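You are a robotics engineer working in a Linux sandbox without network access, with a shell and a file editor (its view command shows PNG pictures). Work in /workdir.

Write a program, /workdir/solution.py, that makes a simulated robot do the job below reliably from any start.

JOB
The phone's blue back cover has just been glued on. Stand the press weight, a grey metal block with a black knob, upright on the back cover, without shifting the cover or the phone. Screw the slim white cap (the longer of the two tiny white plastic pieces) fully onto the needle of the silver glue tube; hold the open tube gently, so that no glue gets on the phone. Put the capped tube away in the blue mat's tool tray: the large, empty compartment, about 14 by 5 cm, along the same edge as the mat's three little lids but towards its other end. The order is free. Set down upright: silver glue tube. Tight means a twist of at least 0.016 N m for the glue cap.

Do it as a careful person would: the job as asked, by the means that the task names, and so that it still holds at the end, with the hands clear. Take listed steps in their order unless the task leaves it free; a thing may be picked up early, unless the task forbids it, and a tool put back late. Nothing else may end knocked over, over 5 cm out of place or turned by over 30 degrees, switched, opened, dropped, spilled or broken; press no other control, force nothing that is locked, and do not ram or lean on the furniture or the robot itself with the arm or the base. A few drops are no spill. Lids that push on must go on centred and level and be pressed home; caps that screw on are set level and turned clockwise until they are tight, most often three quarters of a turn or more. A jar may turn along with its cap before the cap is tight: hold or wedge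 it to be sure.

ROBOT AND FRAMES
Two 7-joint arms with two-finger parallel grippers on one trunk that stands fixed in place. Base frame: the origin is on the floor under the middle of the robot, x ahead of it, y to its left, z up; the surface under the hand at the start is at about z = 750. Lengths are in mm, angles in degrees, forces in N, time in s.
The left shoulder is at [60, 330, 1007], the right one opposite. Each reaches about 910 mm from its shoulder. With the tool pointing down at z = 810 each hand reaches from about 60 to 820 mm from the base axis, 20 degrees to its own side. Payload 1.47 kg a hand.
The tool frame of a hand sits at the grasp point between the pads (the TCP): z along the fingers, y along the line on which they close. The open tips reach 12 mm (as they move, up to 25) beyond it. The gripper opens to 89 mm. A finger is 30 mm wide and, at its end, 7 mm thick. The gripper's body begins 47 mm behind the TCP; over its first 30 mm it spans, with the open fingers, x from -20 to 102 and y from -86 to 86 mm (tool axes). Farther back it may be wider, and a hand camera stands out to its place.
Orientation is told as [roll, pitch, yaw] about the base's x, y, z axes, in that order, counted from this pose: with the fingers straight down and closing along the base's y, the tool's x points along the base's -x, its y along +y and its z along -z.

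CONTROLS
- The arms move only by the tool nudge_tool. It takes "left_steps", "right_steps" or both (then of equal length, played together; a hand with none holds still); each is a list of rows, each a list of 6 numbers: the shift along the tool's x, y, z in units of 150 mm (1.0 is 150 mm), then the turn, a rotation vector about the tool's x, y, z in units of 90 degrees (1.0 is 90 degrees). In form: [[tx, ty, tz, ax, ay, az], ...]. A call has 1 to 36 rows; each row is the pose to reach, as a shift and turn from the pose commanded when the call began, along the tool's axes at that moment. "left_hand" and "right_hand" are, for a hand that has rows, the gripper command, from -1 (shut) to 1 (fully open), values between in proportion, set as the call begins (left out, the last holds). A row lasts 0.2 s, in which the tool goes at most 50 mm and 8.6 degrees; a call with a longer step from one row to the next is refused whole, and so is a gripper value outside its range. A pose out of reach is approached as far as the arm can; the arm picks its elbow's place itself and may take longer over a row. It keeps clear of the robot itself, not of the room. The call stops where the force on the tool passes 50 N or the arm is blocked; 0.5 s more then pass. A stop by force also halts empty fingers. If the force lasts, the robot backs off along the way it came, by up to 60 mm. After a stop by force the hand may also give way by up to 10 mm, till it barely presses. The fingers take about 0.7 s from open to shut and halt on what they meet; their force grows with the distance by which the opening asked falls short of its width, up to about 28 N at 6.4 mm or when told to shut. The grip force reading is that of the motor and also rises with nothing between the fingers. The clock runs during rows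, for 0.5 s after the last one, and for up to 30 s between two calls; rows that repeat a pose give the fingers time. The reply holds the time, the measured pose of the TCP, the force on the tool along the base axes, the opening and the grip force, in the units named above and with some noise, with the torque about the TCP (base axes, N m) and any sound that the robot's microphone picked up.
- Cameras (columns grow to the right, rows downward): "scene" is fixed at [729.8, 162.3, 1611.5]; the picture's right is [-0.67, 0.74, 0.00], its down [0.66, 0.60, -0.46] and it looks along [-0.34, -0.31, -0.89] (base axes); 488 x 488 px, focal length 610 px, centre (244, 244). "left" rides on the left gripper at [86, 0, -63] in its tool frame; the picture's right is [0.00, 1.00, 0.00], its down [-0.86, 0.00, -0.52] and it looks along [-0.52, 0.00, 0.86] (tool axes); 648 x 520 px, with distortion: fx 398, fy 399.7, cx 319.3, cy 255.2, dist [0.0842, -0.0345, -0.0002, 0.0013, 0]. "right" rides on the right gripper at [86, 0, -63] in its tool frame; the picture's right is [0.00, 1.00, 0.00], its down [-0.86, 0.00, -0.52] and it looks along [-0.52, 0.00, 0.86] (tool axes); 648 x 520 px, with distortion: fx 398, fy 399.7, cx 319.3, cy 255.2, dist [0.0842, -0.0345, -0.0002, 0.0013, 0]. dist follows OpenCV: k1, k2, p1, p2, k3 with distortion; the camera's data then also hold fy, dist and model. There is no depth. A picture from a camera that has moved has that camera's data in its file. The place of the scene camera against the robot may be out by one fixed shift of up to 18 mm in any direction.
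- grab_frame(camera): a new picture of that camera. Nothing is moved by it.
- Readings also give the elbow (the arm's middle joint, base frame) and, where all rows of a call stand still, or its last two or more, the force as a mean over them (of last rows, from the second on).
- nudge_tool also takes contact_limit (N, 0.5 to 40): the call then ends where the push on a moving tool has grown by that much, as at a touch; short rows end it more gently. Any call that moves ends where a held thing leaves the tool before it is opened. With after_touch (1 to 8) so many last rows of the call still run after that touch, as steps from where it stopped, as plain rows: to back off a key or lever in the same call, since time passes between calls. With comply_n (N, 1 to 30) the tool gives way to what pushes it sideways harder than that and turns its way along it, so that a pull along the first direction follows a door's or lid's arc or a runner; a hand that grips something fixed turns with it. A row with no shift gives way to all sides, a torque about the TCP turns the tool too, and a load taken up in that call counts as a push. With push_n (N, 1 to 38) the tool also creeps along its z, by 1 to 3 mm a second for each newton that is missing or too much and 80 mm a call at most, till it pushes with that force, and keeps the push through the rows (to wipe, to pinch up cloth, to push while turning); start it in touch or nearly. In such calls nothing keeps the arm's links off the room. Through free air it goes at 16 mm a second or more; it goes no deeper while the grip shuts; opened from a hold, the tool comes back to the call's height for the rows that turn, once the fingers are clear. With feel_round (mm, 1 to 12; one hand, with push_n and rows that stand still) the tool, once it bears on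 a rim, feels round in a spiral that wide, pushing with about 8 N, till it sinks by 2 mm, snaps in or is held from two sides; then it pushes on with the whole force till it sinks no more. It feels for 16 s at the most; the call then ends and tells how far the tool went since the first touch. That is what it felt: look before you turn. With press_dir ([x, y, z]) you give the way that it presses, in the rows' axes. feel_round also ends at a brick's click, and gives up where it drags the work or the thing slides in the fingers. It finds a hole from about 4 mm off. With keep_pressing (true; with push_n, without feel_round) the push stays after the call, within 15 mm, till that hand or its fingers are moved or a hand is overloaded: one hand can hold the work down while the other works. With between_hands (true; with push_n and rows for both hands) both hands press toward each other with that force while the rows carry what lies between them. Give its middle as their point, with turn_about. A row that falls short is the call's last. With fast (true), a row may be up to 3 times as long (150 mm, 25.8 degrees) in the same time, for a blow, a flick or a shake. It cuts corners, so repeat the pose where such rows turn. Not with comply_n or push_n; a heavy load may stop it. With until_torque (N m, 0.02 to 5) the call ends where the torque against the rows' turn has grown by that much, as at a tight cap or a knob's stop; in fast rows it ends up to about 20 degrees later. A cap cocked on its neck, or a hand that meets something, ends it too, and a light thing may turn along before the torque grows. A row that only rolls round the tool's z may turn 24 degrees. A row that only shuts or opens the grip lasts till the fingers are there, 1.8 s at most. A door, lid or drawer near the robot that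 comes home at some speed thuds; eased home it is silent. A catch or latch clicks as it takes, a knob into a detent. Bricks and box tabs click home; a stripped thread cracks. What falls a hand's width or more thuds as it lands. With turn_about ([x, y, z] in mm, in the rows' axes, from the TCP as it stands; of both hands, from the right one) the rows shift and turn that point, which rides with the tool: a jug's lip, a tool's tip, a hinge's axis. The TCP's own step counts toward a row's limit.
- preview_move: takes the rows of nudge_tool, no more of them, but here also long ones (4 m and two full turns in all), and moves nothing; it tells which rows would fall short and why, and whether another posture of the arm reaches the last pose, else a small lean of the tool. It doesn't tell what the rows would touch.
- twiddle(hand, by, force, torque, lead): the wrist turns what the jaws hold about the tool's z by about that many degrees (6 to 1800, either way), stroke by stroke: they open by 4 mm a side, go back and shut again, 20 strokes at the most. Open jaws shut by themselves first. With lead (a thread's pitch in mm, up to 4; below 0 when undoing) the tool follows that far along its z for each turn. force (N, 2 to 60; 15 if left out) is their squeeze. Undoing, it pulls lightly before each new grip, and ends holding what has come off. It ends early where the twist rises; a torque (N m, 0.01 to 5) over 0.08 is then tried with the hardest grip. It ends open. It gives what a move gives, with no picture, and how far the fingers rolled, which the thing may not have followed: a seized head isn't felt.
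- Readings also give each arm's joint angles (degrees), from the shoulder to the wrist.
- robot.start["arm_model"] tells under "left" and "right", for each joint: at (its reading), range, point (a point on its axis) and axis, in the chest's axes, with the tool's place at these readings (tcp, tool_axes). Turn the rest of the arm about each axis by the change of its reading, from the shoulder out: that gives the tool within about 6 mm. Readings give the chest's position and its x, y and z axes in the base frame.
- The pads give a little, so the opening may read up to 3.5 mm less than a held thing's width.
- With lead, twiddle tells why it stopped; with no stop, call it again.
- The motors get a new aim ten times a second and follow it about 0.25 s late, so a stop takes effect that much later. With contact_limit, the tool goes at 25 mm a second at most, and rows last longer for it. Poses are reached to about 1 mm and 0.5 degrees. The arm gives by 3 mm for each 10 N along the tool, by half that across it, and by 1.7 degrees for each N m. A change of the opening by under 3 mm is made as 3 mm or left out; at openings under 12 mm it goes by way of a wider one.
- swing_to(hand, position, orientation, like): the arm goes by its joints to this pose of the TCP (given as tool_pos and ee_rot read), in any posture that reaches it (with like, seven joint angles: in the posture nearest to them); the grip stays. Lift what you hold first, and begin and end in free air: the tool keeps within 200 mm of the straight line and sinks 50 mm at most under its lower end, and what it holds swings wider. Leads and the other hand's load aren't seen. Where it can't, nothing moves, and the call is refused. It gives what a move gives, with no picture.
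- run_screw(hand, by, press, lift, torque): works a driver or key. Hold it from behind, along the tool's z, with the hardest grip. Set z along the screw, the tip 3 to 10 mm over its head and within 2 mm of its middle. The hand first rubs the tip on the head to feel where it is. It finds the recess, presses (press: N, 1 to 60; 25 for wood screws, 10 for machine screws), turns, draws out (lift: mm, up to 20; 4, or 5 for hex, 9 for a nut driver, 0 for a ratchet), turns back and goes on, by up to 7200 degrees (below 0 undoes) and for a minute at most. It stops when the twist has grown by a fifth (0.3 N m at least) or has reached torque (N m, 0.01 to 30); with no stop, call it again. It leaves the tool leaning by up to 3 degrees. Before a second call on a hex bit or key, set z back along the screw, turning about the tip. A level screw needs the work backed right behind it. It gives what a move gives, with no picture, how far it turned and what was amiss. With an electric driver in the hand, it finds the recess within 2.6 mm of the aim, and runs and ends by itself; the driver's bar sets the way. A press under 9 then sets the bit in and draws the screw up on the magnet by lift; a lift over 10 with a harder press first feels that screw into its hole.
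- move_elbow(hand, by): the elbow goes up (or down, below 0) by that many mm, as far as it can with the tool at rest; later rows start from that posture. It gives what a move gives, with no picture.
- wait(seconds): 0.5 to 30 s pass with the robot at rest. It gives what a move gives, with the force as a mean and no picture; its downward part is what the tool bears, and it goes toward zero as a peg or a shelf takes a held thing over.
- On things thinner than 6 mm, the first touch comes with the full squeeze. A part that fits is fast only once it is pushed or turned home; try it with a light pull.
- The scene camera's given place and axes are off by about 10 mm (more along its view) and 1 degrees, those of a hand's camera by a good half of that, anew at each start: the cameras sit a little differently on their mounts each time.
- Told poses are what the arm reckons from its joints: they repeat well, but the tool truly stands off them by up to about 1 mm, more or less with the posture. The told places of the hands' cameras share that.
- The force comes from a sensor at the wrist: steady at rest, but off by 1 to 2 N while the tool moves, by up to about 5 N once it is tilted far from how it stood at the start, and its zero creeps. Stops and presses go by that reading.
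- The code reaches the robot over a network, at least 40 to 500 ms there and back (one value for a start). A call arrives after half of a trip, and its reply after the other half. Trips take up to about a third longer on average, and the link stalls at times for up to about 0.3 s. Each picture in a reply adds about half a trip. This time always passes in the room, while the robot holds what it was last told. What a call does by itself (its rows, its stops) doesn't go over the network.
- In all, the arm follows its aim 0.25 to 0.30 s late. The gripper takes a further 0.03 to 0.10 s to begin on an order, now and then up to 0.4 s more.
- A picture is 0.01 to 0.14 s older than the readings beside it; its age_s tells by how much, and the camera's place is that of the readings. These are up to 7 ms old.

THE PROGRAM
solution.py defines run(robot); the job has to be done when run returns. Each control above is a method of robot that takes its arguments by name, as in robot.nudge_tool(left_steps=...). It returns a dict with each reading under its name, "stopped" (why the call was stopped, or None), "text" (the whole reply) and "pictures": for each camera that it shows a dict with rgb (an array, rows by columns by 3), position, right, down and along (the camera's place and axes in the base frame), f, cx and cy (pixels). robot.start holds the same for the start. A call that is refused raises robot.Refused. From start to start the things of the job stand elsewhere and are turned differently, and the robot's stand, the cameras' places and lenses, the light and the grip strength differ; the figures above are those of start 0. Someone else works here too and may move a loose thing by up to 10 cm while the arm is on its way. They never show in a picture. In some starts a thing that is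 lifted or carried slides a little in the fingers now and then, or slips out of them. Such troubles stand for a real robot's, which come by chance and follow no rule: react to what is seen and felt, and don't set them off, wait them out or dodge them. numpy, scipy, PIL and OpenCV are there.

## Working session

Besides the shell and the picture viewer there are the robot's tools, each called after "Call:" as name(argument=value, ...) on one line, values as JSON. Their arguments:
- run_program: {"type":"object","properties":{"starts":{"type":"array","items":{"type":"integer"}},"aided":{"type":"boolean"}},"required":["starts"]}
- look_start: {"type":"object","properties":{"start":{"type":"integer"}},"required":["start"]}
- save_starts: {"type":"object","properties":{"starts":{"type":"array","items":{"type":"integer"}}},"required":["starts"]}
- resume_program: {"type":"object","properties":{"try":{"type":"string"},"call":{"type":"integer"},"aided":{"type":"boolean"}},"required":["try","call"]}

Start 0 reads:
clock: 0.0
left_tool_pos: [435.1, 158.5, 990.4]
left_ee_rot: [0.0, 0.0, 0.0]
left_ft_force: [0.0, 0.0, 0.0]
left_ft_torque: [0.0, 0.0, 0.0]
left_width: 88.8
left_finger_force: 0.0
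left_joint angles: [39.3, -12.1, -13.6, 125.5, -3.1, 66.3, -152.8]
left_elbow: [58.9, 347.0, 1303.8]
right_tool_pos: [427.9, -177.2, 1019.2]
right_ee_rot: [-0.1, -0.3, 0.4]
right_ft_force: [0.0, 0.0, 0.0]
right_ft_torque: [0.0, 0.0, 0.0]
right_width: 88.8
right_finger_force: 0.1
right_joint angles: [81.8, -26.0, -49.9, 123.5, -20.6, 74.8, -139.9]
right_elbow: [86.2, -433.1, 1284.9]
chest position: [0.0, -0.1, 1007.1]
chest axes: [[1.0, -0.0002, 0.0], [0.0002, 1.0, 0.0], [0.0, 0.0, 1.0]]
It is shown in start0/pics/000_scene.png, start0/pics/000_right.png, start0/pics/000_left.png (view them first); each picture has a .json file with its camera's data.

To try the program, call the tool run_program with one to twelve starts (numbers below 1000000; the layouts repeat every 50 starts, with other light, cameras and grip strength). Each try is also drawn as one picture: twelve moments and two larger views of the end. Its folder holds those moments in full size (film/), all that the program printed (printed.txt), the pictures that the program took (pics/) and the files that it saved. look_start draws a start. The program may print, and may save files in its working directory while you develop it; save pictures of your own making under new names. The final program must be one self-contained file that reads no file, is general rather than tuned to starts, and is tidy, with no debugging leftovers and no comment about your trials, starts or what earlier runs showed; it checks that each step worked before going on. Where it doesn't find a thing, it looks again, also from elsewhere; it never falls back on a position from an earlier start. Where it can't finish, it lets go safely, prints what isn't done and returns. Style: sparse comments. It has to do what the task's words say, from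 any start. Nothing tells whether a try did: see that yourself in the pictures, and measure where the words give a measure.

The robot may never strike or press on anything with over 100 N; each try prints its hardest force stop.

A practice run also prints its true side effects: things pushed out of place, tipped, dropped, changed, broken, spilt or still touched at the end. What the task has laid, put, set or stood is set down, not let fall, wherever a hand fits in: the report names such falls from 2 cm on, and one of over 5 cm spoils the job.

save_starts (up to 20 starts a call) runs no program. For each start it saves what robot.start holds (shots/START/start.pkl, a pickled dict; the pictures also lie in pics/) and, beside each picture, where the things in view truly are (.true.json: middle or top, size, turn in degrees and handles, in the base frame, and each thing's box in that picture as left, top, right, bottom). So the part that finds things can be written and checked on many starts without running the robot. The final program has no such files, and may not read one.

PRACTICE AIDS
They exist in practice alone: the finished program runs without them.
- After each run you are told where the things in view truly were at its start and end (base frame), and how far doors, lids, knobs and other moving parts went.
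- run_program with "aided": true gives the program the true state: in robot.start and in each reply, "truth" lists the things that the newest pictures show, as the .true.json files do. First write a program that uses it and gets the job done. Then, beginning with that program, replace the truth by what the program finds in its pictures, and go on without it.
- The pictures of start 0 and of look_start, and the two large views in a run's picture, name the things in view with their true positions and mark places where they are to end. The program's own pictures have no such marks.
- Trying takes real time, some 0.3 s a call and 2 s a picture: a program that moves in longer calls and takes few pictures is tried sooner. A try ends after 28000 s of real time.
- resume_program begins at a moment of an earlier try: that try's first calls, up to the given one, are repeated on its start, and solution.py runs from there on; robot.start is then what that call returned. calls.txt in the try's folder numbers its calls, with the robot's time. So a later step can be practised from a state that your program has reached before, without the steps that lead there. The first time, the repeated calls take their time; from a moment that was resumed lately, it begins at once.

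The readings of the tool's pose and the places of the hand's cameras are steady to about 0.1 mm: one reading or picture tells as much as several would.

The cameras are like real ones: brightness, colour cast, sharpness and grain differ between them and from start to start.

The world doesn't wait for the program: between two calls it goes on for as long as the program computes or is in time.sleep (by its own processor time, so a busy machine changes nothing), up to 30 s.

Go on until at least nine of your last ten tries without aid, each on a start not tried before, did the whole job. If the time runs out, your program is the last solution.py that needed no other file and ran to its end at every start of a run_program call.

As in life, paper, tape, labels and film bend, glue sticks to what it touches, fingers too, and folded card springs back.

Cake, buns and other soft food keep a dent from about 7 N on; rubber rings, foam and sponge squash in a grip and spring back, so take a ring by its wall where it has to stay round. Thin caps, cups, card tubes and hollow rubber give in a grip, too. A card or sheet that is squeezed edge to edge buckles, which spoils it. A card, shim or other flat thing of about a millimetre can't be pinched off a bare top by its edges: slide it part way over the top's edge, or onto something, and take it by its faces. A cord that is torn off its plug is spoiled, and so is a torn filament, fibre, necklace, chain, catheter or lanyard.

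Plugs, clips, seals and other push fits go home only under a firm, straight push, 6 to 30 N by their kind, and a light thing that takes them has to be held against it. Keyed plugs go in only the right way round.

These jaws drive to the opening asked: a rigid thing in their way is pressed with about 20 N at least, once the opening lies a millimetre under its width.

```bash
cd /workdir; ls -laR . | head -50; cat start0/pics/*.json; nproc; python3 -V; pip list 2>/dev/null
```

```text
.:
total 16
drwxr-xr-x  4 agent agent 4096 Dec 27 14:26 .
drwxr-xr-x 22 root  root  4096 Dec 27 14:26 ..
drwxr-xr-x  2 agent agent 4096 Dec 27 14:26 pics
drwxr-xr-x  3 agent agent 4096 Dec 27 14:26 start0

./pics:
total 8
drwxr-xr-x 2 agent agent 4096 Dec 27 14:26 .
drwxr-xr-x 4 agent agent 4096 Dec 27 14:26 ..

./start0:
total 12
drwxr-xr-x 3 agent agent 4096 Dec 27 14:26 .
drwxr-xr-x 4 agent agent 4096 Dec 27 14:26 ..
drwxr-xr-x 2 agent agent 4096 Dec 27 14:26 pics

./start0/pics:
total 1296
drwxr-xr-x 2 agent agent   4096 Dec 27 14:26 .
drwxr-xr-x 3 agent agent   4096 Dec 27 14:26 ..
-rw-r--r-- 1 agent agent    272 Jan  1  1970 000_left.json
-rw-r--r-- 1 agent agent 514634 Jan  1  1970 000_left.png
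-rw-r--r-- 1 agent agent    271 Jan  1  1970 000_right.json
-rw-r--r-- 1 agent agent 407796 Jan  1  1970 000_right.png
-rw-r--r-- 1 agent agent    195 Jan  1  1970 000_scene.json
-rw-r--r-- 1 agent agent 380263 Jan  1  1970 000_scene.png
{"position": [348.1, 157.8, 1054.0], "right": [-0.0012, 1.0, 0.0008], "down": [0.8561, 0.0007, 0.5167], "along": [0.5167, 0.0013, -0.8561], "f": 398.0, "cx": 319.3, "cy": 255.2, "fy": 399.7, "dist": [0.0842, -0.0345, -0.0002, 0.0013, 0], "model": "radial", "age_s": 0.024}{"position": [340.6, -178.1, 1083.1], "right": [-0.0083, 1.0, -0.002], "down": [0.854, 0.0081, 0.5202], "along": [0.5202, 0.0026, -0.854], "f": 398.0, "cx": 319.3, "cy": 255.2, "fy": 399.7, "dist": [0.0842, -0.0345, -0.0002, 0.0013, 0], "model": "radial", "age_s": 0.047}{"position": [729.8, 162.3, 1611.5], "right": [-0.6696, 0.7428, 0.0], "down": [0.6604, 0.5953, -0.4578], "along": [-0.3401, -0.3065, -0.889], "f": 609.7, "cx": 244.0, "cy": 244.0, "age_s": 0.032}2
Python 3.13.15
```

View /workdir/start0/pics/000_scene.png

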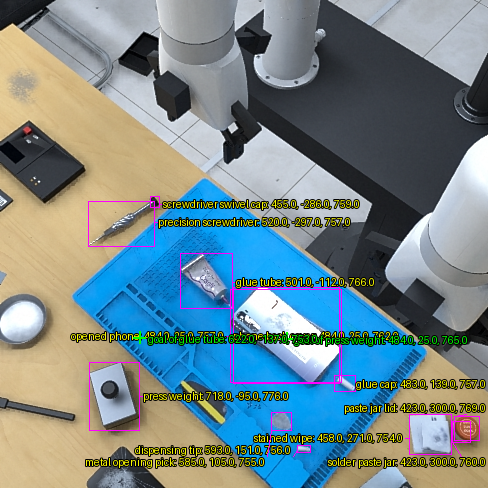

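View /workdir/start0/pics/000_left.png

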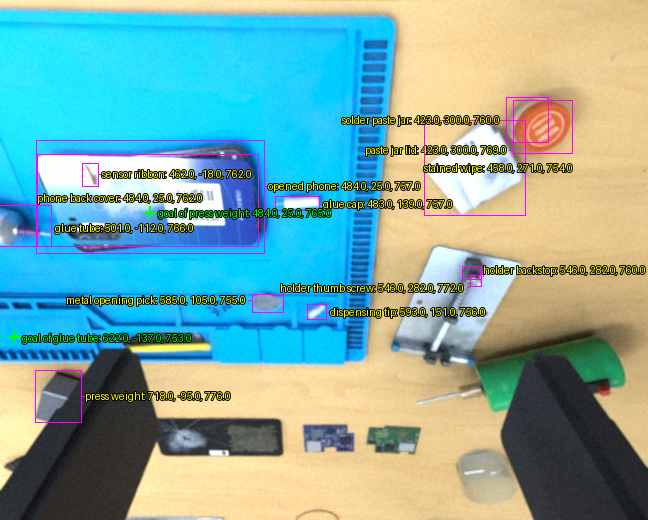

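View /workdir/start0/pics/000_right.png

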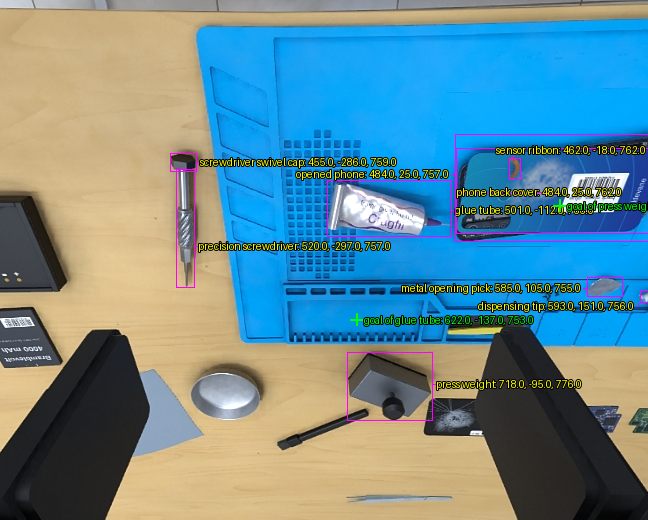

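Call:
save_starts(starts=[0,1,2,3,4,5,6,7,8,9,10,11,12,13,14,15,16,17,18,19])

```text
shots/0: start.pkl, pics/000_scene.true.json, pics/000_right.true.json, pics/000_left.true.json
shots/1: start.pkl, pics/000_scene.true.json, pics/000_right.true.json, pics/000_left.true.json
shots/2: start.pkl, pics/000_scene.true.json, pics/000_right.true.json, pics/000_left.true.json
shots/3: start.pkl, pics/000_scene.true.json, pics/000_right.true.json, pics/000_left.true.json
shots/4: start.pkl, pics/000_scene.true.json, pics/000_right.true.json, pics/000_left.true.json
shots/5: start.pkl, pics/000_scene.true.json, pics/000_right.true.json, pics/000_left.true.json
shots/6: start.pkl, pics/000_scene.true.json, pics/000_right.true.json, pics/000_left.true.json
shots/7: start.pkl, pics/000_scene.true.json, pics/000_right.true.json, pics/000_left.true.json
shots/8: start.pkl, pics/000_scene.true.json, pics/000_right.true.json, pics/000_left.true.json
shots/9: start.pkl, pics/000_scene.true.json, pics/000_right.true.json, pics/000_left.true.json
shots/10: start.pkl, pics/000_scene.true.json, pics/000_right.true.json, pics/000_left.true.json
shots/11: start.pkl, pics/000_scene.true.json, pics/000_right.true.json, pics/000_left.true.json
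shots/12: start.pkl, pics/000_scene.true.json, pics/000_right.true.json, pics/000_left.true.json
shots/13: start.pkl, pics/000_scene.true.json, pics/000_right.true.json, pics/000_left.true.json
shots/14: start.pkl, pics/000_scene.true.json, pics/000_right.true.json, pics/000_left.true.json
shots/15: start.pkl, pics/000_scene.true.json, pics/000_right.true.json, pics/000_left.true.json
shots/16: start.pkl, pics/000_scene.true.json, pics/000_right.true.json, pics/000_left.true.json
shots/17: start.pkl, pics/000_scene.true.json, pics/000_right.true.json, pics/000_left.true.json
shots/18: start.pkl, pics/000_scene.true.json, pics/000_right.true.json, pics/000_left.true.json
shots/19: start.pkl, pics/000_scene.true.json, pics/000_right.true.json, pics/000_left.true.json
```

```bash
cd /workdir; ls -R shots | head -30; cat shots/0/pics/*scene*.true.json; python3 -c "import numpy, scipy, cv2, PIL; print(numpy.__version__, scipy.__version__, cv2.__version__, PIL.__version__)"; free -g
```

```text
shots:
0
1
10
11
12
13
14
15
16
17
18
19
2
3
4
5
6
7
8
9

shots/0:
pics
start.pkl

shots/0/pics:
000_left.json
000_left.png
000_left.true.json
{"time_s": 0.0, "things": [{"name": "press weight", "centre": [718.0, -95.0, 776.0], "size": [80.0, 48.0, 52.0], "yaw": 63.0, "tilt": 0, "foot_top_z": [750.0, 802.0], "box": [89, 362, 139, 430]}, {"name": "phone back cover", "centre": [484.0, 25.0, 762.0], "size": [155.0, 72.0, 2.0], "yaw": -90.0, "tilt": 1, "foot_top_z": [760.0, 763.0], "box": [233, 287, 339, 383]}, {"name": "glue tube", "centre": [501.0, -112.0, 766.0], "size": [42.0, 27.0, 106.0], "yaw": 171.0, "tilt": 90, "foot_top_z": [753.0, 780.0], "box": [180, 253, 232, 308]}, {"name": "mat tool tray", "top": [622.0, -137.0, 753.0], "size": [136.0, 45.0], "yaw": -90.0}, {"name": "glue cap",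 "centre": [483.0, 139.0, 757.0], "size": [9.0, 9.0, 26.0], "yaw": -175.0, "tilt": 92, "foot_top_z": [752.0, 762.0], "box": [334, 375, 355, 391]}, {"name": "paste jar lid", "centre": [423.0, 300.0, 769.0], "size": [32.0, 32.0, 9.0], "yaw": -90.0, "tilt": 0, "foot_top_z": [764.0, 774.0], "box": [454, 416, 479, 440]}, {"name": "stained wipe", "centre": [458.0, 271.0, 754.0], "corners": [[494.0, 267.0, 753.0], [461.0, 304.0, 755.0], [422.0, 269.0, 754.0], [457.0, 232.0, 751.0]], "top_z": 764.0, "own_corners": [[463.0, 239.0, 750.0], [457.0, 232.0, 751.0], [450.0, 239.0, 752.0], [450.0, 248.0, 753.0]], "lies_open": 0.31, "box": [409, 414, 451, 454]}, {"name": "solder paste jar", "centre": [423.0, 300.0, 760.0], "size": [31.0, 31.0, 21.0], "yaw": -90.0, "tilt": 0, "foot_top_z": [750.0, 771.0], "box": [452, 421, 470, 442]}, {"name": "holder thumb screw", "centre": [546.0, 282.0, 772.0], "handles": [[546.0, 282.0, 772.0]], "moves": "turns", "axis": [0.0, 0.0, -1.0], "pivot": [546.0, 282.0, 770.0], "now": 0.0, "shut_open": [0.0, 360.0]}, {"name": "opened phone", "centre": [484.0, 25.0, 757.0], "size": [158.0, 75.0, 9.0], "yaw": -83.0, "tilt": 0, "foot_top_z": [753.0, 762.0], "box": [230, 289, 341, 382]}, {"name": "screwdriver swivel cap", "centre": [455.0, -286.0, 759.0], "moves": "turns", "axis": [0.99, -0.16, -0.03], "pivot": [451.0, -285.0, 759.0], "now": 0.0, "shut_open": [0.0, 360.0], "box": [150, 196, 159, 207]}, {"name": "dispensing tip", "centre": [593.0, 151.0, 756.0], "size": [8.0, 8.0, 17.0], "yaw": -144.0, "tilt": 95, "foot_top_z": [751.0, 760.0], "box": [297, 445, 310, 452]}, {"name": "holder backstop", "centre": [546.0, 282.0, 760.0], "handles": [[546.0, 282.0, 761.0]], "moves": "slides", "axis": [0.98, -0.22, 0.0], "now": 0.0, "shut_open": [0.0, 20.0]}, {"name": "metal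 opening pick", "centre": [585.0, 105.0, 755.0], "size": [29.0, 24.0, 1.0], "yaw": -90.0, "tilt": 8, "foot_top_z": [753.0, 757.0], "box": [271, 412, 291, 430]}, {"name": "sensor ribbon", "centre": [462.0, -18.0, 762.0], "corners": [[476.0, -16.0, 761.0], [476.0, -16.0, 761.0], [453.0, -19.0, 762.0], [462.0, -25.0, 759.0]], "top_z": 766.0}, {"name": "precision screwdriver", "centre": [520.0, -297.0, 757.0], "size": [13.0, 13.0, 126.0], "yaw": 81.0, "tilt": 92, "foot_top_z": [749.0, 765.0], "box": [88, 201, 154, 246]}]}2.3.5 1.16.1 4.12.0 12.3.0
               total        used        free      shared  buff/cache   available
Mem:               3           0           3           0           0           3
Swap:              0           0           0
```

Call:
save_starts(starts=[20,21,22,23,24,25,26,27,28,29,30,31,32,33,34])

```text
shots/20: start.pkl, pics/000_scene.true.json, pics/000_right.true.json, pics/000_left.true.json
shots/21: start.pkl, pics/000_scene.true.json, pics/000_right.true.json, pics/000_left.true.json
shots/22: start.pkl, pics/000_scene.true.json, pics/000_right.true.json, pics/000_left.true.json
shots/23: start.pkl, pics/000_scene.true.json, pics/000_right.true.json, pics/000_left.true.json
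shots/24: start.pkl, pics/000_scene.true.json, pics/000_right.true.json, pics/000_left.true.json
shots/25: start.pkl, pics/000_scene.true.json, pics/000_right.true.json, pics/000_left.true.json
shots/26: start.pkl, pics/000_scene.true.json, pics/000_right.true.json, pics/000_left.true.json
shots/27: start.pkl, pics/000_scene.true.json, pics/000_right.true.json, pics/000_left.true.json
shots/28: start.pkl, pics/000_scene.true.json, pics/000_right.true.json, pics/000_left.true.json
shots/29: start.pkl, pics/000_scene.true.json, pics/000_right.true.json, pics/000_left.true.json
shots/30: start.pkl, pics/000_scene.true.json, pics/000_right.true.json, pics/000_left.true.json
shots/31: start.pkl, pics/000_scene.true.json, pics/000_right.true.json, pics/000_left.true.json
shots/32: start.pkl, pics/000_scene.true.json, pics/000_right.true.json, pics/000_left.true.json
shots/33: start.pkl, pics/000_scene.true.json, pics/000_right.true.json, pics/000_left.true.json
shots/34: start.pkl, pics/000_scene.true.json, pics/000_right.true.json, pics/000_left.true.json
```

```bash
cd /workdir; mkdir -p dev; cat > dev/summ.py <<'E'
import json,pickle,glob,sys,os
import numpy as np
def truth(s):
    d={}
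    for c in ['scene','left','right']:
        for t in json.load(open(f'/workdir/shots/{s}/pics/000_{c}.true.json'))['things']:
            d.setdefault(t['name'],t)
    return d
if __name__=='__main__':
  for s in sorted(int(x) for x in os.listdir('/workdir/shots')):
    d=truth(s)
    st=pickle.load(open(f'/workdir/shots/{s}/start.pkl','rb'))
    print(s,'L',st['left_tool_pos'],'R',st['right_tool_pos'], 'scene', st['pictures']['scene']['position'])
    for n in ['press weight','phone back cover','opened phone','glue tube','glue cap','dispensing tip','mat tool tray']:
        t=d.get(n)
        if t: print('   ',n,t.get('centre',t.get('top')),t.get('size'),t.get('yaw'),t.get('tilt'),t.get('foot_top_z'))
E
python3 dev/summ.py | head -170; python3 - <<'E'
import pickle
st=pickle.load(open('/workdir/shots/0/start.pkl','rb'))
for k,v in st.items():
    if k=='pictures':
        for c,p in v.items(): print(c,{a:(b if a!='rgb' else b.shape) for a,b in p.items()})
    else: print(k,repr(v))
E
```

```text
0 L [435.1, 158.5, 990.4] R [427.9, -177.2, 1019.2] scene [ 729.8  162.3 1611.5]
    press weight [718.0, -95.0, 776.0] [80.0, 48.0, 52.0] 63.0 0 [750.0, 802.0]
    phone back cover [484.0, 25.0, 762.0] [155.0, 72.0, 2.0] -90.0 1 [760.0, 763.0]
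    opened phone [484.0, 25.0, 757.0] [158.0, 75.0, 9.0] -83.0 0 [753.0, 762.0]
    glue tube [501.0, -112.0, 766.0] [42.0, 27.0, 106.0] 171.0 90 [753.0, 780.0]
    glue cap [483.0, 139.0, 757.0] [9.0, 9.0, 26.0] -175.0 92 [752.0, 762.0]
    dispensing tip [593.0, 151.0, 756.0] [8.0, 8.0, 17.0] -144.0 95 [751.0, 760.0]
    mat tool tray [622.0, -137.0, 753.0] [136.0, 45.0] -90.0 None None
1 L [432.1, 166.1, 1034.6] R [354.5, -601.6, 1086.5] scene [ 580.7 -282.  1819.7]
    press weight [719.0, -90.0, 776.0] [80.0, 48.0, 52.0] 113.0 0 [750.0, 802.0]
    phone back cover [484.0, 75.0, 762.0] [155.0, 72.0, 2.0] -90.0 1 [760.0, 763.0]
    opened phone [484.0, 75.0, 757.0] [158.0, 75.0, 9.0] -83.0 0 [753.0, 762.0]
    glue tube [501.0, -62.0, 766.0] [42.0, 27.0, 106.0] 171.0 90 [753.0, 780.0]
    glue cap [483.0, 189.0, 757.0] [9.0, 9.0, 26.0] -175.0 92 [752.0, 762.0]
    dispensing tip [593.0, 201.0, 756.0] [8.0, 8.0, 17.0] -144.0 95 [751.0, 760.0]
    mat tool tray [622.0, -87.0, 753.0] [136.0, 45.0] -90.0 None None
2 L [440.0, 143.2, 1054.6] R [420.5, -193.2, 1016.3] scene [ 684.7  110.8 1631.1]
    press weight [659.0, -167.0, 776.0] [80.0, 48.0, 52.0] -76.0 0 [750.0, 802.0]
    phone back cover [434.0, 25.0, 762.0] [155.0, 72.0, 2.0] -90.0 1 [760.0, 763.0]
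    opened phone [434.0, 25.0, 757.0] [158.0, 75.0, 9.0] -83.0 0 [753.0, 762.0]
    glue tube [451.0, -112.0, 766.0] [42.0, 27.0, 106.0] 171.0 90 [753.0, 780.0]
    glue cap [433.0, 139.0, 757.0] [9.0, 9.0, 26.0] -175.0 92 [752.0, 762.0]
    dispensing tip [543.0, 151.0, 756.0] [8.0, 8.0, 17.0] -144.0 95 [751.0, 760.0]
    mat tool tray [572.0, -137.0, 753.0] [136.0, 45.0] -90.0 None None
3 L [416.9, 200.2, 1044.4] R [418.3, -197.4, 1080.1] scene [ 770.2    6.4 1690.1]
    press weight [820.0, -4.0, 776.0] [80.0, 48.0, 52.0] -93.0 0 [750.0, 802.0]
    phone back cover [434.0, 75.0, 762.0] [155.0, 72.0, 2.0] -90.0 1 [760.0, 763.0]
    opened phone [434.0, 75.0, 757.0] [158.0, 75.0, 9.0] -83.0 0 [753.0, 762.0]
    glue tube [451.0, -62.0, 766.0] [42.0, 27.0, 106.0] 171.0 90 [753.0, 780.0]
    glue cap [433.0, 189.0, 757.0] [9.0, 9.0, 26.0] -175.0 92 [752.0, 762.0]
    dispensing tip [543.0, 201.0, 756.0] [8.0, 8.0, 17.0] -144.0 95 [751.0, 760.0]
    mat tool tray [572.0, -87.0, 753.0] [136.0, 45.0] -90.0 None None
4 L [421.7, 191.6, 1076.7] R [432.1, -164.6, 1045.2] scene [ 459.7 -196.8 1620.6]
    press weight [757.0, 54.0, 776.0] [80.0, 48.0, 52.0] 80.0 0 [750.0, 802.0]
    phone back cover [534.0, 25.0, 762.0] [155.0, 72.0, 2.0] -90.0 1 [760.0, 763.0]
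    opened phone [534.0, 25.0, 757.0] [158.0, 75.0, 9.0] -83.0 0 [753.0, 762.0]
    glue tube [551.0, -112.0, 766.0] [42.0, 27.0, 106.0] 171.0 90 [753.0, 780.0]
    glue cap [533.0, 139.0, 757.0] [9.0, 9.0, 26.0] -175.0 92 [752.0, 762.0]
    dispensing tip [643.0, 151.0, 756.0] [8.0, 8.0, 17.0] -144.0 95 [751.0, 760.0]
    mat tool tray [672.0, -137.0, 753.0] [136.0, 45.0] -90.0 None None
5 L [374.9, 113.4, 1084.0] R [429.9, -248.2, 1006.7] scene [ 461.1 -180.9 1666. ]
    press weight [719.0, -141.0, 776.0] [80.0, 48.0, 52.0] -109.0 0 [750.0, 802.0]
    phone back cover [484.0, -25.0, 762.0] [155.0, 72.0, 2.0] -90.0 1 [760.0, 763.0]
    opened phone [484.0, -25.0, 757.0] [158.0, 75.0, 9.0] -83.0 0 [753.0, 762.0]
    glue tube [501.0, -162.0, 766.0] [42.0, 27.0, 106.0] 171.0 90 [753.0, 780.0]
    glue cap [483.0, 89.0, 757.0] [9.0, 9.0, 26.0] -175.0 92 [752.0, 762.0]
    mat tool tray [622.0, -187.0, 753.0] [136.0, 45.0] -90.0 None None
6 L [493.4, 204.1, 988.6] R [427.3, -177.9, 1039.3] scene [ 825.9  -26.6 1608.7]
    press weight [767.0, -26.0, 776.0] [80.0, 48.0, 52.0] 105.0 0 [750.0, 802.0]
    phone back cover [534.0, 75.0, 762.0] [155.0, 72.0, 2.0] -90.0 1 [760.0, 763.0]
    opened phone [534.0, 75.0, 757.0] [158.0, 75.0, 9.0] -83.0 0 [753.0, 762.0]
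    glue tube [551.0, -62.0, 766.0] [42.0, 27.0, 106.0] 171.0 90 [753.0, 780.0]
    glue cap [533.0, 189.0, 757.0] [9.0, 9.0, 26.0] -175.0 92 [752.0, 762.0]
    dispensing tip [643.0, 201.0, 756.0] [8.0, 8.0, 17.0] -144.0 95 [751.0, 760.0]
    mat tool tray [672.0, -87.0, 753.0] [136.0, 45.0] -90.0 None None
7 L [449.5, 107.2, 1002.3] R [526.4, -336.9, 1019.5] scene [ 705.1 -119.5 1765. ]
    press weight [855.0, -333.0, 776.0] [80.0, 48.0, 52.0] -5.0 0 [750.0, 802.0]
    phone back cover [484.0, -25.0, 762.0] [155.0, 72.0, 2.0] -90.0 1 [760.0, 763.0]
    opened phone [484.0, -25.0, 757.0] [158.0, 75.0, 9.0] -83.0 0 [753.0, 762.0]
    glue tube [501.0, -162.0, 766.0] [42.0, 27.0, 106.0] 171.0 90 [753.0, 780.0]
    glue cap [483.0, 89.0, 757.0] [9.0, 9.0, 26.0] -175.0 92 [752.0, 762.0]
    dispensing tip [593.0, 101.0, 756.0] [8.0, 8.0, 17.0] -144.0 95 [751.0, 760.0]
    mat tool tray [622.0, -187.0, 753.0] [136.0, 45.0] -90.0 None None
8 L [458.2, 68.7, 1027.5] R [430.3, -288.3, 996.7] scene [ 625.3 -287.3 1643.3]
    press weight [718.0, -151.0, 776.0] [80.0, 48.0, 52.0] -103.0 0 [750.0, 802.0]
    phone back cover [484.0, -25.0, 762.0] [155.0, 72.0, 2.0] -90.0 1 [760.0, 763.0]
    opened phone [484.0, -25.0, 757.0] [158.0, 75.0, 9.0] -83.0 0 [753.0, 762.0]
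    glue tube [501.0, -162.0, 766.0] [42.0, 27.0, 106.0] 171.0 90 [753.0, 780.0]
    glue cap [483.0, 89.0, 757.0] [9.0, 9.0, 26.0] -175.0 92 [752.0, 762.0]
    dispensing tip [593.0, 101.0, 756.0] [8.0, 8.0, 17.0] -144.0 95 [751.0, 760.0]
    mat tool tray [622.0, -187.0, 753.0] [136.0, 45.0] -90.0 None None
9 L [452.6, 97.4, 1007.7] R [412.6, -210.0, 1025.7] scene [ 643.7 -137.7 1643.6]
    press weight [663.0, -85.0, 776.0] [80.0, 48.0, 52.0] -67.0 0 [750.0, 802.0]
    phone back cover [434.0, -25.0, 762.0] [155.0, 72.0, 2.0] -90.0 1 [760.0, 763.0]
    opened phone [434.0, -25.0, 757.0] [158.0, 75.0, 9.0] -83.0 0 [753.0, 762.0]
    glue tube [451.0, -162.0, 766.0] [42.0, 27.0, 106.0] 171.0 90 [753.0, 780.0]
    glue cap [433.0, 89.0, 757.0] [9.0, 9.0, 26.0] -175.0 92 [752.0, 762.0]
    dispensing tip [543.0, 101.0, 756.0] [8.0, 8.0, 17.0] -144.0 95 [751.0, 760.0]
    mat tool tray [572.0, -187.0, 753.0] [136.0, 45.0] -90.0 None None
10 L [422.1, 189.7, 1026.7] R [441.9, -139.2, 1007.3] scene [ 709.8   40.9 1637.5]
    press weight [755.0, -44.0, 776.0] [80.0, 48.0, 52.0] 102.0 0 [750.0, 802.0]
    phone back cover [534.0, 75.0, 762.0] [155.0, 72.0, 2.0] -90.0 1 [760.0, 763.0]
    opened phone [534.0, 75.0, 757.0] [158.0, 75.0, 9.0] -83.0 0 [753.0, 762.0]
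    glue tube [551.0, -62.0, 766.0] [42.0, 27.0, 106.0] 171.0 90 [753.0, 780.0]
    glue cap [533.0, 189.0, 757.0] [9.0, 9.0, 26.0] -175.0 92 [752.0, 762.0]
    mat tool tray [672.0, -87.0, 753.0] [136.0, 45.0] -90.0 None None
11 L [372.8, 121.6, 1069.2] R [570.2, -297.0, 983.8] scene [ 494.1 -153.9 1691.9]
    press weight [767.0, -124.0, 776.0] [80.0, 48.0, 52.0] 75.0 0 [750.0, 802.0]
    phone back cover [534.0, 25.0, 762.0] [155.0, 72.0, 2.0] -90.0 1 [760.0, 763.0]
    opened phone [534.0, 25.0, 757.0] [158.0, 75.0, 9.0] -83.0 0 [753.0, 762.0]
    glue tube [551.0, -112.0, 766.0] [42.0, 27.0, 106.0] 171.0 90 [753.0, 780.0]
    glue cap [533.0, 139.0, 757.0] [9.0, 9.0, 26.0] -175.0 92 [752.0, 762.0]
    mat tool tray [672.0, -137.0, 753.0] [136.0, 45.0] -90.0 None None
12 L [434.5, 159.8, 1052.9] R [465.3, -302.6, 1011.4] scene [ 616.7   21.8 1648.2]
    press weight [669.0, -31.0, 776.0] [80.0, 48.0, 52.0] -91.0 0 [750.0, 802.0]
    phone back cover [434.0, -25.0, 762.0] [155.0, 72.0, 2.0] -90.0 1 [760.0, 763.0]
    glue tube [451.0, -162.0, 766.0] [42.0, 27.0, 106.0] 171.0 90 [753.0, 780.0]
    glue cap [433.0, 89.0, 757.0] [9.0, 9.0, 26.0] -175.0 92 [752.0, 762.0]
    dispensing tip [543.0, 101.0, 756.0] [8.0, 8.0, 17.0] -144.0 95 [751.0, 760.0]
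    mat tool tray [572.0, -187.0, 753.0] [136.0, 45.0] -90.0 None None
13 L [377.0, 107.9, 1080.6] R [412.7, -208.5, 1018.4] scene [ 587.7 -257.7 1678.1]
    press weight [754.0, -25.0, 776.0] [80.0, 48.0, 52.0] 96.0 0 [750.0, 802.0]
    phone back cover [384.0, 25.0, 762.0] [155.0, 72.0, 2.0] -90.0 1 [760.0, 763.0]
    opened phone [384.0, 25.0, 757.0] [158.0, 75.0, 9.0] -83.0 0 [753.0, 762.0]
    glue tube [401.0, -112.0, 766.0] [42.0, 27.0, 106.0] 171.0 90 [753.0, 780.0]
    glue cap [383.0, 139.0, 757.0] [9.0, 9.0, 26.0] -175.0 92 [752.0, 762.0]
    dispensing tip [493.0, 151.0, 756.0] [8.0, 8.0, 17.0] -144.0 95 [751.0, 760.0]
    mat tool tray [522.0, -137.0, 753.0] [136.0, 45.0] -90.0 None None
14 L [443.0, 133.0, 1047.6] R [386.5, -254.7, 1064.0] scene [ 366.8 -125.  1660.3]
    press weight [713.0, -171.0, 776.0] [80.0, 48.0, 52.0] 77.0 0 [750.0, 802.0]
    phone back cover [484.0, -25.0, 762.0] [155.0, 72.0, 2.0] -90.0 1 [760.0, 763.0]
    opened phone [484.0, -25.0, 757.0] [158.0, 75.0, 9.0] -83.0 0 [753.0, 762.0]
    glue tube [501.0, -162.0, 766.0] [42.0, 27.0, 106.0] 171.0 90 [753.0, 780.0]
    glue cap [483.0, 89.0, 757.0] [9.0, 9.0, 26.0] -175.0 92 [752.0, 762.0]
    dispensing tip [593.0, 101.0, 756.0] [8.0, 8.0, 17.0] -144.0 95 [751.0, 760.0]
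    mat tool tray [622.0, -187.0, 753.0] [136.0, 45.0] -90.0 None None
15 L [444.6, 126.9, 1014.9] R [401.3, -230.1, 1075.7] scene [ 750.2  -19.  1613.9]
    press weight [704.0, -46.0, 776.0] [80.0, 48.0, 52.0] 85.0 0 [750.0, 802.0]
    phone back cover [484.0, -25.0, 762.0] [155.0, 72.0, 2.0] -90.0 1 [760.0, 763.0]
    opened phone [484.0, -25.0, 757.0] [158.0, 75.0, 9.0] -83.0 0 [753.0, 762.0]
    glue tube [501.0, -162.0, 766.0] [42.0, 27.0, 106.0] 171.0 90 [753.0, 780.0]
    glue cap [483.0, 89.0, 757.0] [9.0, 9.0, 26.0] -175.0 92 [752.0, 762.0]
    dispensing tip [593.0, 101.0, 756.0] [8.0, 8.0, 17.0] -144.0 95 [751.0, 760.0]
    mat tool tray [622.0, -187.0, 753.0] [136.0, 45.0] -90.0 None None
16 L [416.5, 202.6, 1069.3] R [537.9, -261.1, 995.5] scene [ 574.9   57.2 1659. ]
    press weight [719.0, 19.0, 776.0] [80.0, 48.0, 52.0] -100.0 0 [750.0, 802.0]
    phone back cover [484.0, 25.0, 762.0] [155.0, 72.0, 2.0] -90.0 1 [760.0, 763.0]
    glue tube [501.0, -112.0, 766.0] [42.0, 27.0, 106.0] 171.0 90 [753.0, 780.0]
    glue cap [483.0, 139.0, 757.0] [9.0, 9.0, 26.0] -175.0 92 [752.0, 762.0]
    mat tool tray [622.0, -137.0, 753.0] [136.0, 45.0] -90.0 None None
17 L [421.2, 192.6, 1034.8] R [425.7, -181.9, 1078.9] scene [ 723.7   67.5 1690.6]
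    press weight [832.0, -71.0, 776.0] [80.0, 48.0, 52.0] 175.0 0 [750.0, 802.0]
    phone back cover [484.0, 25.0, 762.0] [155.0, 72.0, 2.0] -90.0 1 [760.0, 763.0]
    opened phone [484.0, 25.0, 757.0] [158.0, 75.0, 9.0] -83.0 0 [753.0, 762.0]
    glue tube [501.0, -112.0, 766.0] [42.0, 27.0, 106.0] 171.0 90 [753.0, 780.0]
    glue cap [483.0, 139.0, 757.0] [9.0, 9.0, 26.0] -175.0 92 [752.0, 762.0]
    dispensing tip [593.0, 151.0, 756.0] [8.0, 8.0, 17.0] -144.0 95 [751.0, 760.0]
    mat tool tray [622.0, -137.0, 753.0] [136.0, 45.0] -90.0 None None
18 L [446.2, 123.2, 1032.0] R [440.5, -248.7, 1011.9] scene [ 682.1 -248.1 1627.1]
    press weight [714.0, -86.0, 776.0] [80.0, 48.0, 52.0] 105.0 0 [750.0, 802.0]
    phone back cover [484.0, 25.0, 762.0] [155.0, 72.0, 2.0] -90.0 1 [760.0, 763.0]
    opened phone [484.0, 25.0, 757.0] [158.0, 75.0, 9.0] -83.0 0 [753.0, 762.0]
    glue tube [501.0, -112.0, 766.0] [42.0, 27.0, 106.0] 171.0 90 [753.0, 780.0]
    glue cap [483.0, 139.0, 757.0] [9.0, 9.0, 26.0] -175.0 92 [752.0, 762.0]
    dispensing tip [593.0, 151.0, 756.0] [8.0, 8.0, 17.0] -144.0 95 [751.0, 760.0]
    mat tool tray [622.0, -137.0, 753.0] [136.0, 45.0] -90.0 None None
19 L [445.4, 124.4, 1015.7] R [408.5, -217.6, 1039.4] scene [ 505.2 -256.9 1629.5]
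    press weight [753.0, -113.0, 776.0] [80.0, 48.0, 52.0] 82.0 0 [750.0, 802.0]
    phone back cover [534.0, 25.0, 762.0] [155.0, 72.0, 2.0] -90.0 1 [760.0, 763.0]
    opened phone [534.0, 25.0, 757.0] [158.0, 75.0, 9.0] -83.0 0 [753.0, 762.0]
    glue tube [551.0, -112.0, 766.0] [42.0, 27.0, 106.0] 171.0 90 [753.0, 780.0]
    glue cap [533.0, 139.0, 757.0] [9.0, 9.0, 26.0] -175.0 92 [752.0, 762.0]
    dispensing tip [643.0, 151.0, 756.0] [8.0, 8.0, 17.0] -144.0 95 [751.0, 760.0]
    mat tool tray [672.0, -137.0, 753.0] [136.0, 45.0] -90.0 None None
20 L [439.8, 143.9, 1031.5] R [483.7, -224.0, 990.3] scene [ 4.2660e+02 -1.0000e+00  1.6674e+03]
    press weight [673.0, -24.0, 776.0] [80.0, 48.0, 52.0] -81.0 0 [750.0, 802.0]
    phone back cover [434.0, -25.0, 762.0] [155.0, 72.0, 2.0] -90.0 1 [760.0, 763.0]
    glue tube [451.0, -162.0, 766.0] [42.0, 27.0, 106.0] 171.0 90 [753.0, 780.0]
    glue cap [433.0, 89.0, 757.0] [9.0, 9.0, 26.0] -175.0 92 [752.0, 762.0]
    dispensing tip [543.0, 101.0, 756.0] [8.0, 8.0, 17.0] -144.0 95 [751.0, 760.0]
    mat tool tray [572.0, -187.0, 753.0] [136.0, 45.0] -90.0 None None
21 L [418.9, 196.2, 1029.7] R [478.6, -250.7, 1005.2] scene [ 474.6   49.3 1734.1]
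    press weight [819.0, -62.0, 776.0] [80.0, 48.0, 52.0] 8.0 0 [750.0, 802.0]
    phone back cover [434.0, 25.0, 762.0] [155.0, 72.0, 2.0] -90.0 1 [760.0, 763.0]
    glue tube [451.0, -112.0, 766.0] [42.0, 27.0, 106.0] 171.0 90 [753.0, 780.0]
    glue cap [433.0, 139.0, 757.0] [9.0, 9.0, 26.0] -175.0 92 [752.0, 762.0]
    dispensing tip [543.0, 151.0, 756.0] [8.0, 8.0, 17.0] -144.0 95 [751.0, 760.0]
    mat tool tray [572.0, -137.0, 753.0] [136.0, 45.0] -90.0 None None
22 L [384.2, 75.3, 1054.0] R [405.8, -222.6, 1062.2] scene [ 684.4  -70.5 1680.6]
    press weight [802.0, -123.0, 776.0] [80.0, 48.0, 52.0] -180.0 0 [750.0, 802.0]
stopped None
text 'clock: 0.0\nleft_tool_pos: [435.1, 158.5, 990.4]\nleft_ee_rot: [0.0, 0.0, 0.0]\nleft_ft_force: [0.0, 0.0, 0.0]\nleft_ft_torque: [0.0, 0.0, 0.0]\nleft_width: 88.8\nleft_finger_force: 0.0\nleft_joint angles: [39.3, -12.1, -13.6, 125.5, -3.1, 66.3, -152.8]\nleft_elbow: [58.9, 347.0, 1303.8]\nright_tool_pos: [427.9, -177.2, 1019.2]\nright_ee_rot: [-0.1, -0.3, 0.4]\nright_ft_force: [0.0, 0.0, 0.0]\nright_ft_torque: [0.0, 0.0, 0.0]\nright_width: 88.8\nright_finger_force: 0.1\nright_joint angles: [81.8, -26.0, -49.9, 123.5, -20.6, 74.8, -139.9]\nright_elbow: [86.2, -433.1, 1284.9]\nchest position: [0.0, -0.1, 1007.1]\nchest axes: [[1.0, -0.0002, 0.0], [0.0002, 1.0, 0.0], [0.0, 0.0, 1.0]]'
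clock 0.0
left_tool_pos [435.1, 158.5, 990.4]
left_ee_rot [0.0, 0.0, 0.0]
left_ft_force [0.0, 0.0, 0.0]
left_ft_torque [0.0, 0.0, 0.0]
left_width 88.8
left_finger_force 0.0
left_joint angles [39.3, -12.1, -13.6, 125.5, -3.1, 66.3, -152.8]
left_elbow [58.9, 347.0, 1303.8]
right_tool_pos [427.9, -177.2, 1019.2]
right_ee_rot [-0.1, -0.3, 0.4]
right_ft_force [0.0, 0.0, 0.0]
right_ft_torque [0.0, 0.0, 0.0]
right_width 88.8
right_finger_force 0.1
right_joint angles [81.8, -26.0, -49.9, 123.5, -20.6, 74.8, -139.9]
right_elbow [86.2, -433.1, 1284.9]
chest position [0.0, -0.1, 1007.1]
chest axes [[1.0, -0.0002, 0.0], [0.0002, 1.0, 0.0], [0.0, 0.0, 1.0]]
scene {'position': array([ 729.8,  162.3, 1611.5]), 'right': array([-0.6696,  0.7428,  0.    ]), 'down': array([ 0.6604,  0.5953, -0.4578]), 'along': array([-0.3401, -0.3065, -0.889 ]), 'f': 609.7, 'cx': 244.0, 'cy': 244.0, 'age_s': 0.032, 'rgb': (488, 488, 3)}
right {'position': array([ 340.6, -178.1, 1083.1]), 'right': array([-0.0083,  1.    , -0.002 ]), 'down': array([0.854 , 0.0081, 0.5202]), 'along': array([ 0.5202,  0.0026, -0.854 ]), 'f': 398.0, 'cx': 319.3, 'cy': 255.2, 'fy': 399.7, 'dist': array([ 0.0842, -0.0345, -0.0002,  0.0013,  0.    ]), 'model': 'radial', 'age_s': 0.047, 'rgb': (520, 648, 3)}
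left {'position': array([ 348.1,  157.8, 1054. ]), 'right': array([-1.2e-03,  1.0e+00,  8.0e-04]), 'down': array([8.561e-01, 7.000e-04, 5.167e-01]), 'along': array([ 0.5167,  0.0013, -0.8561]), 'f': 398.0, 'cx': 319.3, 'cy': 255.2, 'fy': 399.7, 'dist': array([ 0.0842, -0.0345, -0.0002,  0.0013,  0.    ]), 'model': 'radial', 'age_s': 0.024, 'rgb': (520, 648, 3)}
arm_model {'left': {'at': [39.28, -12.11, -13.61, 125.53, -3.11, 66.29, -152.75], 'range': [[-175.0, 175.0], [-116.0, 118.0], [-175.0, 175.0], [-3.0, 181.0], [-175.0, 175.0], [-95.0, 178.0], [-175.0, 175.0]], 'point': [[60.0, 330.0, 0.0], [60.0, 330.0, 0.0], [12.4, 368.9, 286.5], [58.8, 346.9, 297.2], [367.3, 193.0, 230.3], [367.3, 193.0, 230.3], [434.9, 158.3, 133.3]], 'axis': [[0.0, 0.0, -1.0], [0.6331, 0.7741, 0.0], [0.1624, -0.1329, -0.9777], [0.4372, 0.898, -0.0494], [-0.8143, 0.4186, 0.4021], [0.4573, 0.8893, 0.0003], [0.0, -0.0003, 1.0]], 'slides': [False, False, False, False, False, False, False], 'tcp': [434.9, 158.3, -16.5], 'tool_axes': [[-1.0, -0.0006, 0.0], [-0.0006, 1.0, 0.0003], [0.0, 0.0003, -1.0]]}, 'right': {'at': [81.82, -25.96, -49.86, 123.52, -20.57, 74.76, -139.87], 'range': [[-175.0, 175.0], [-116.0, 118.0], [-175.0, 175.0], [-3.0, 181.0], [-175.0, 175.0], [-95.0, 178.0], [-175.0, 175.0]], 'point': [[60.0, -330.0, 0.0], [60.0, -330.0, 0.0], [41.7, -457.0, 263.4], [85.8, -432.6, 278.2], [369.1, -226.0, 259.0], [369.1, -226.0, 259.0], [427.3, -176.8, 162.1]], 'axis': [[0.0, 0.0, 1.0], [-0.9898, 0.1424, 0.0], [-0.0623, -0.4334, 0.8991], [-0.5403, 0.7721, 0.3347], [0.734, 0.6269, -0.2612], [-0.6504, 0.7596, -0.0048], [0.0044, -0.0025, -1.0]], 'slides': [False, False, False, False, False, False, False], 'tcp': [427.9, -177.2, 12.3], 'tool_axes': [[-1.0, -0.0077, -0.0044], [-0.0077, 1.0, -0.0025],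 [0.0044, -0.0025, -1.0]]}}
```

Call:
save_starts(starts=[35,36,37,38,39])

```text
shots/35: start.pkl, pics/000_scene.true.json, pics/000_right.true.json, pics/000_left.true.json
shots/36: start.pkl, pics/000_scene.true.json, pics/000_right.true.json, pics/000_left.true.json
shots/37: start.pkl, pics/000_scene.true.json, pics/000_right.true.json, pics/000_left.true.json
shots/38: start.pkl, pics/000_scene.true.json, pics/000_right.true.json, pics/000_left.true.json
shots/39: start.pkl, pics/000_scene.true.json, pics/000_right.true.json, pics/000_left.true.json
```

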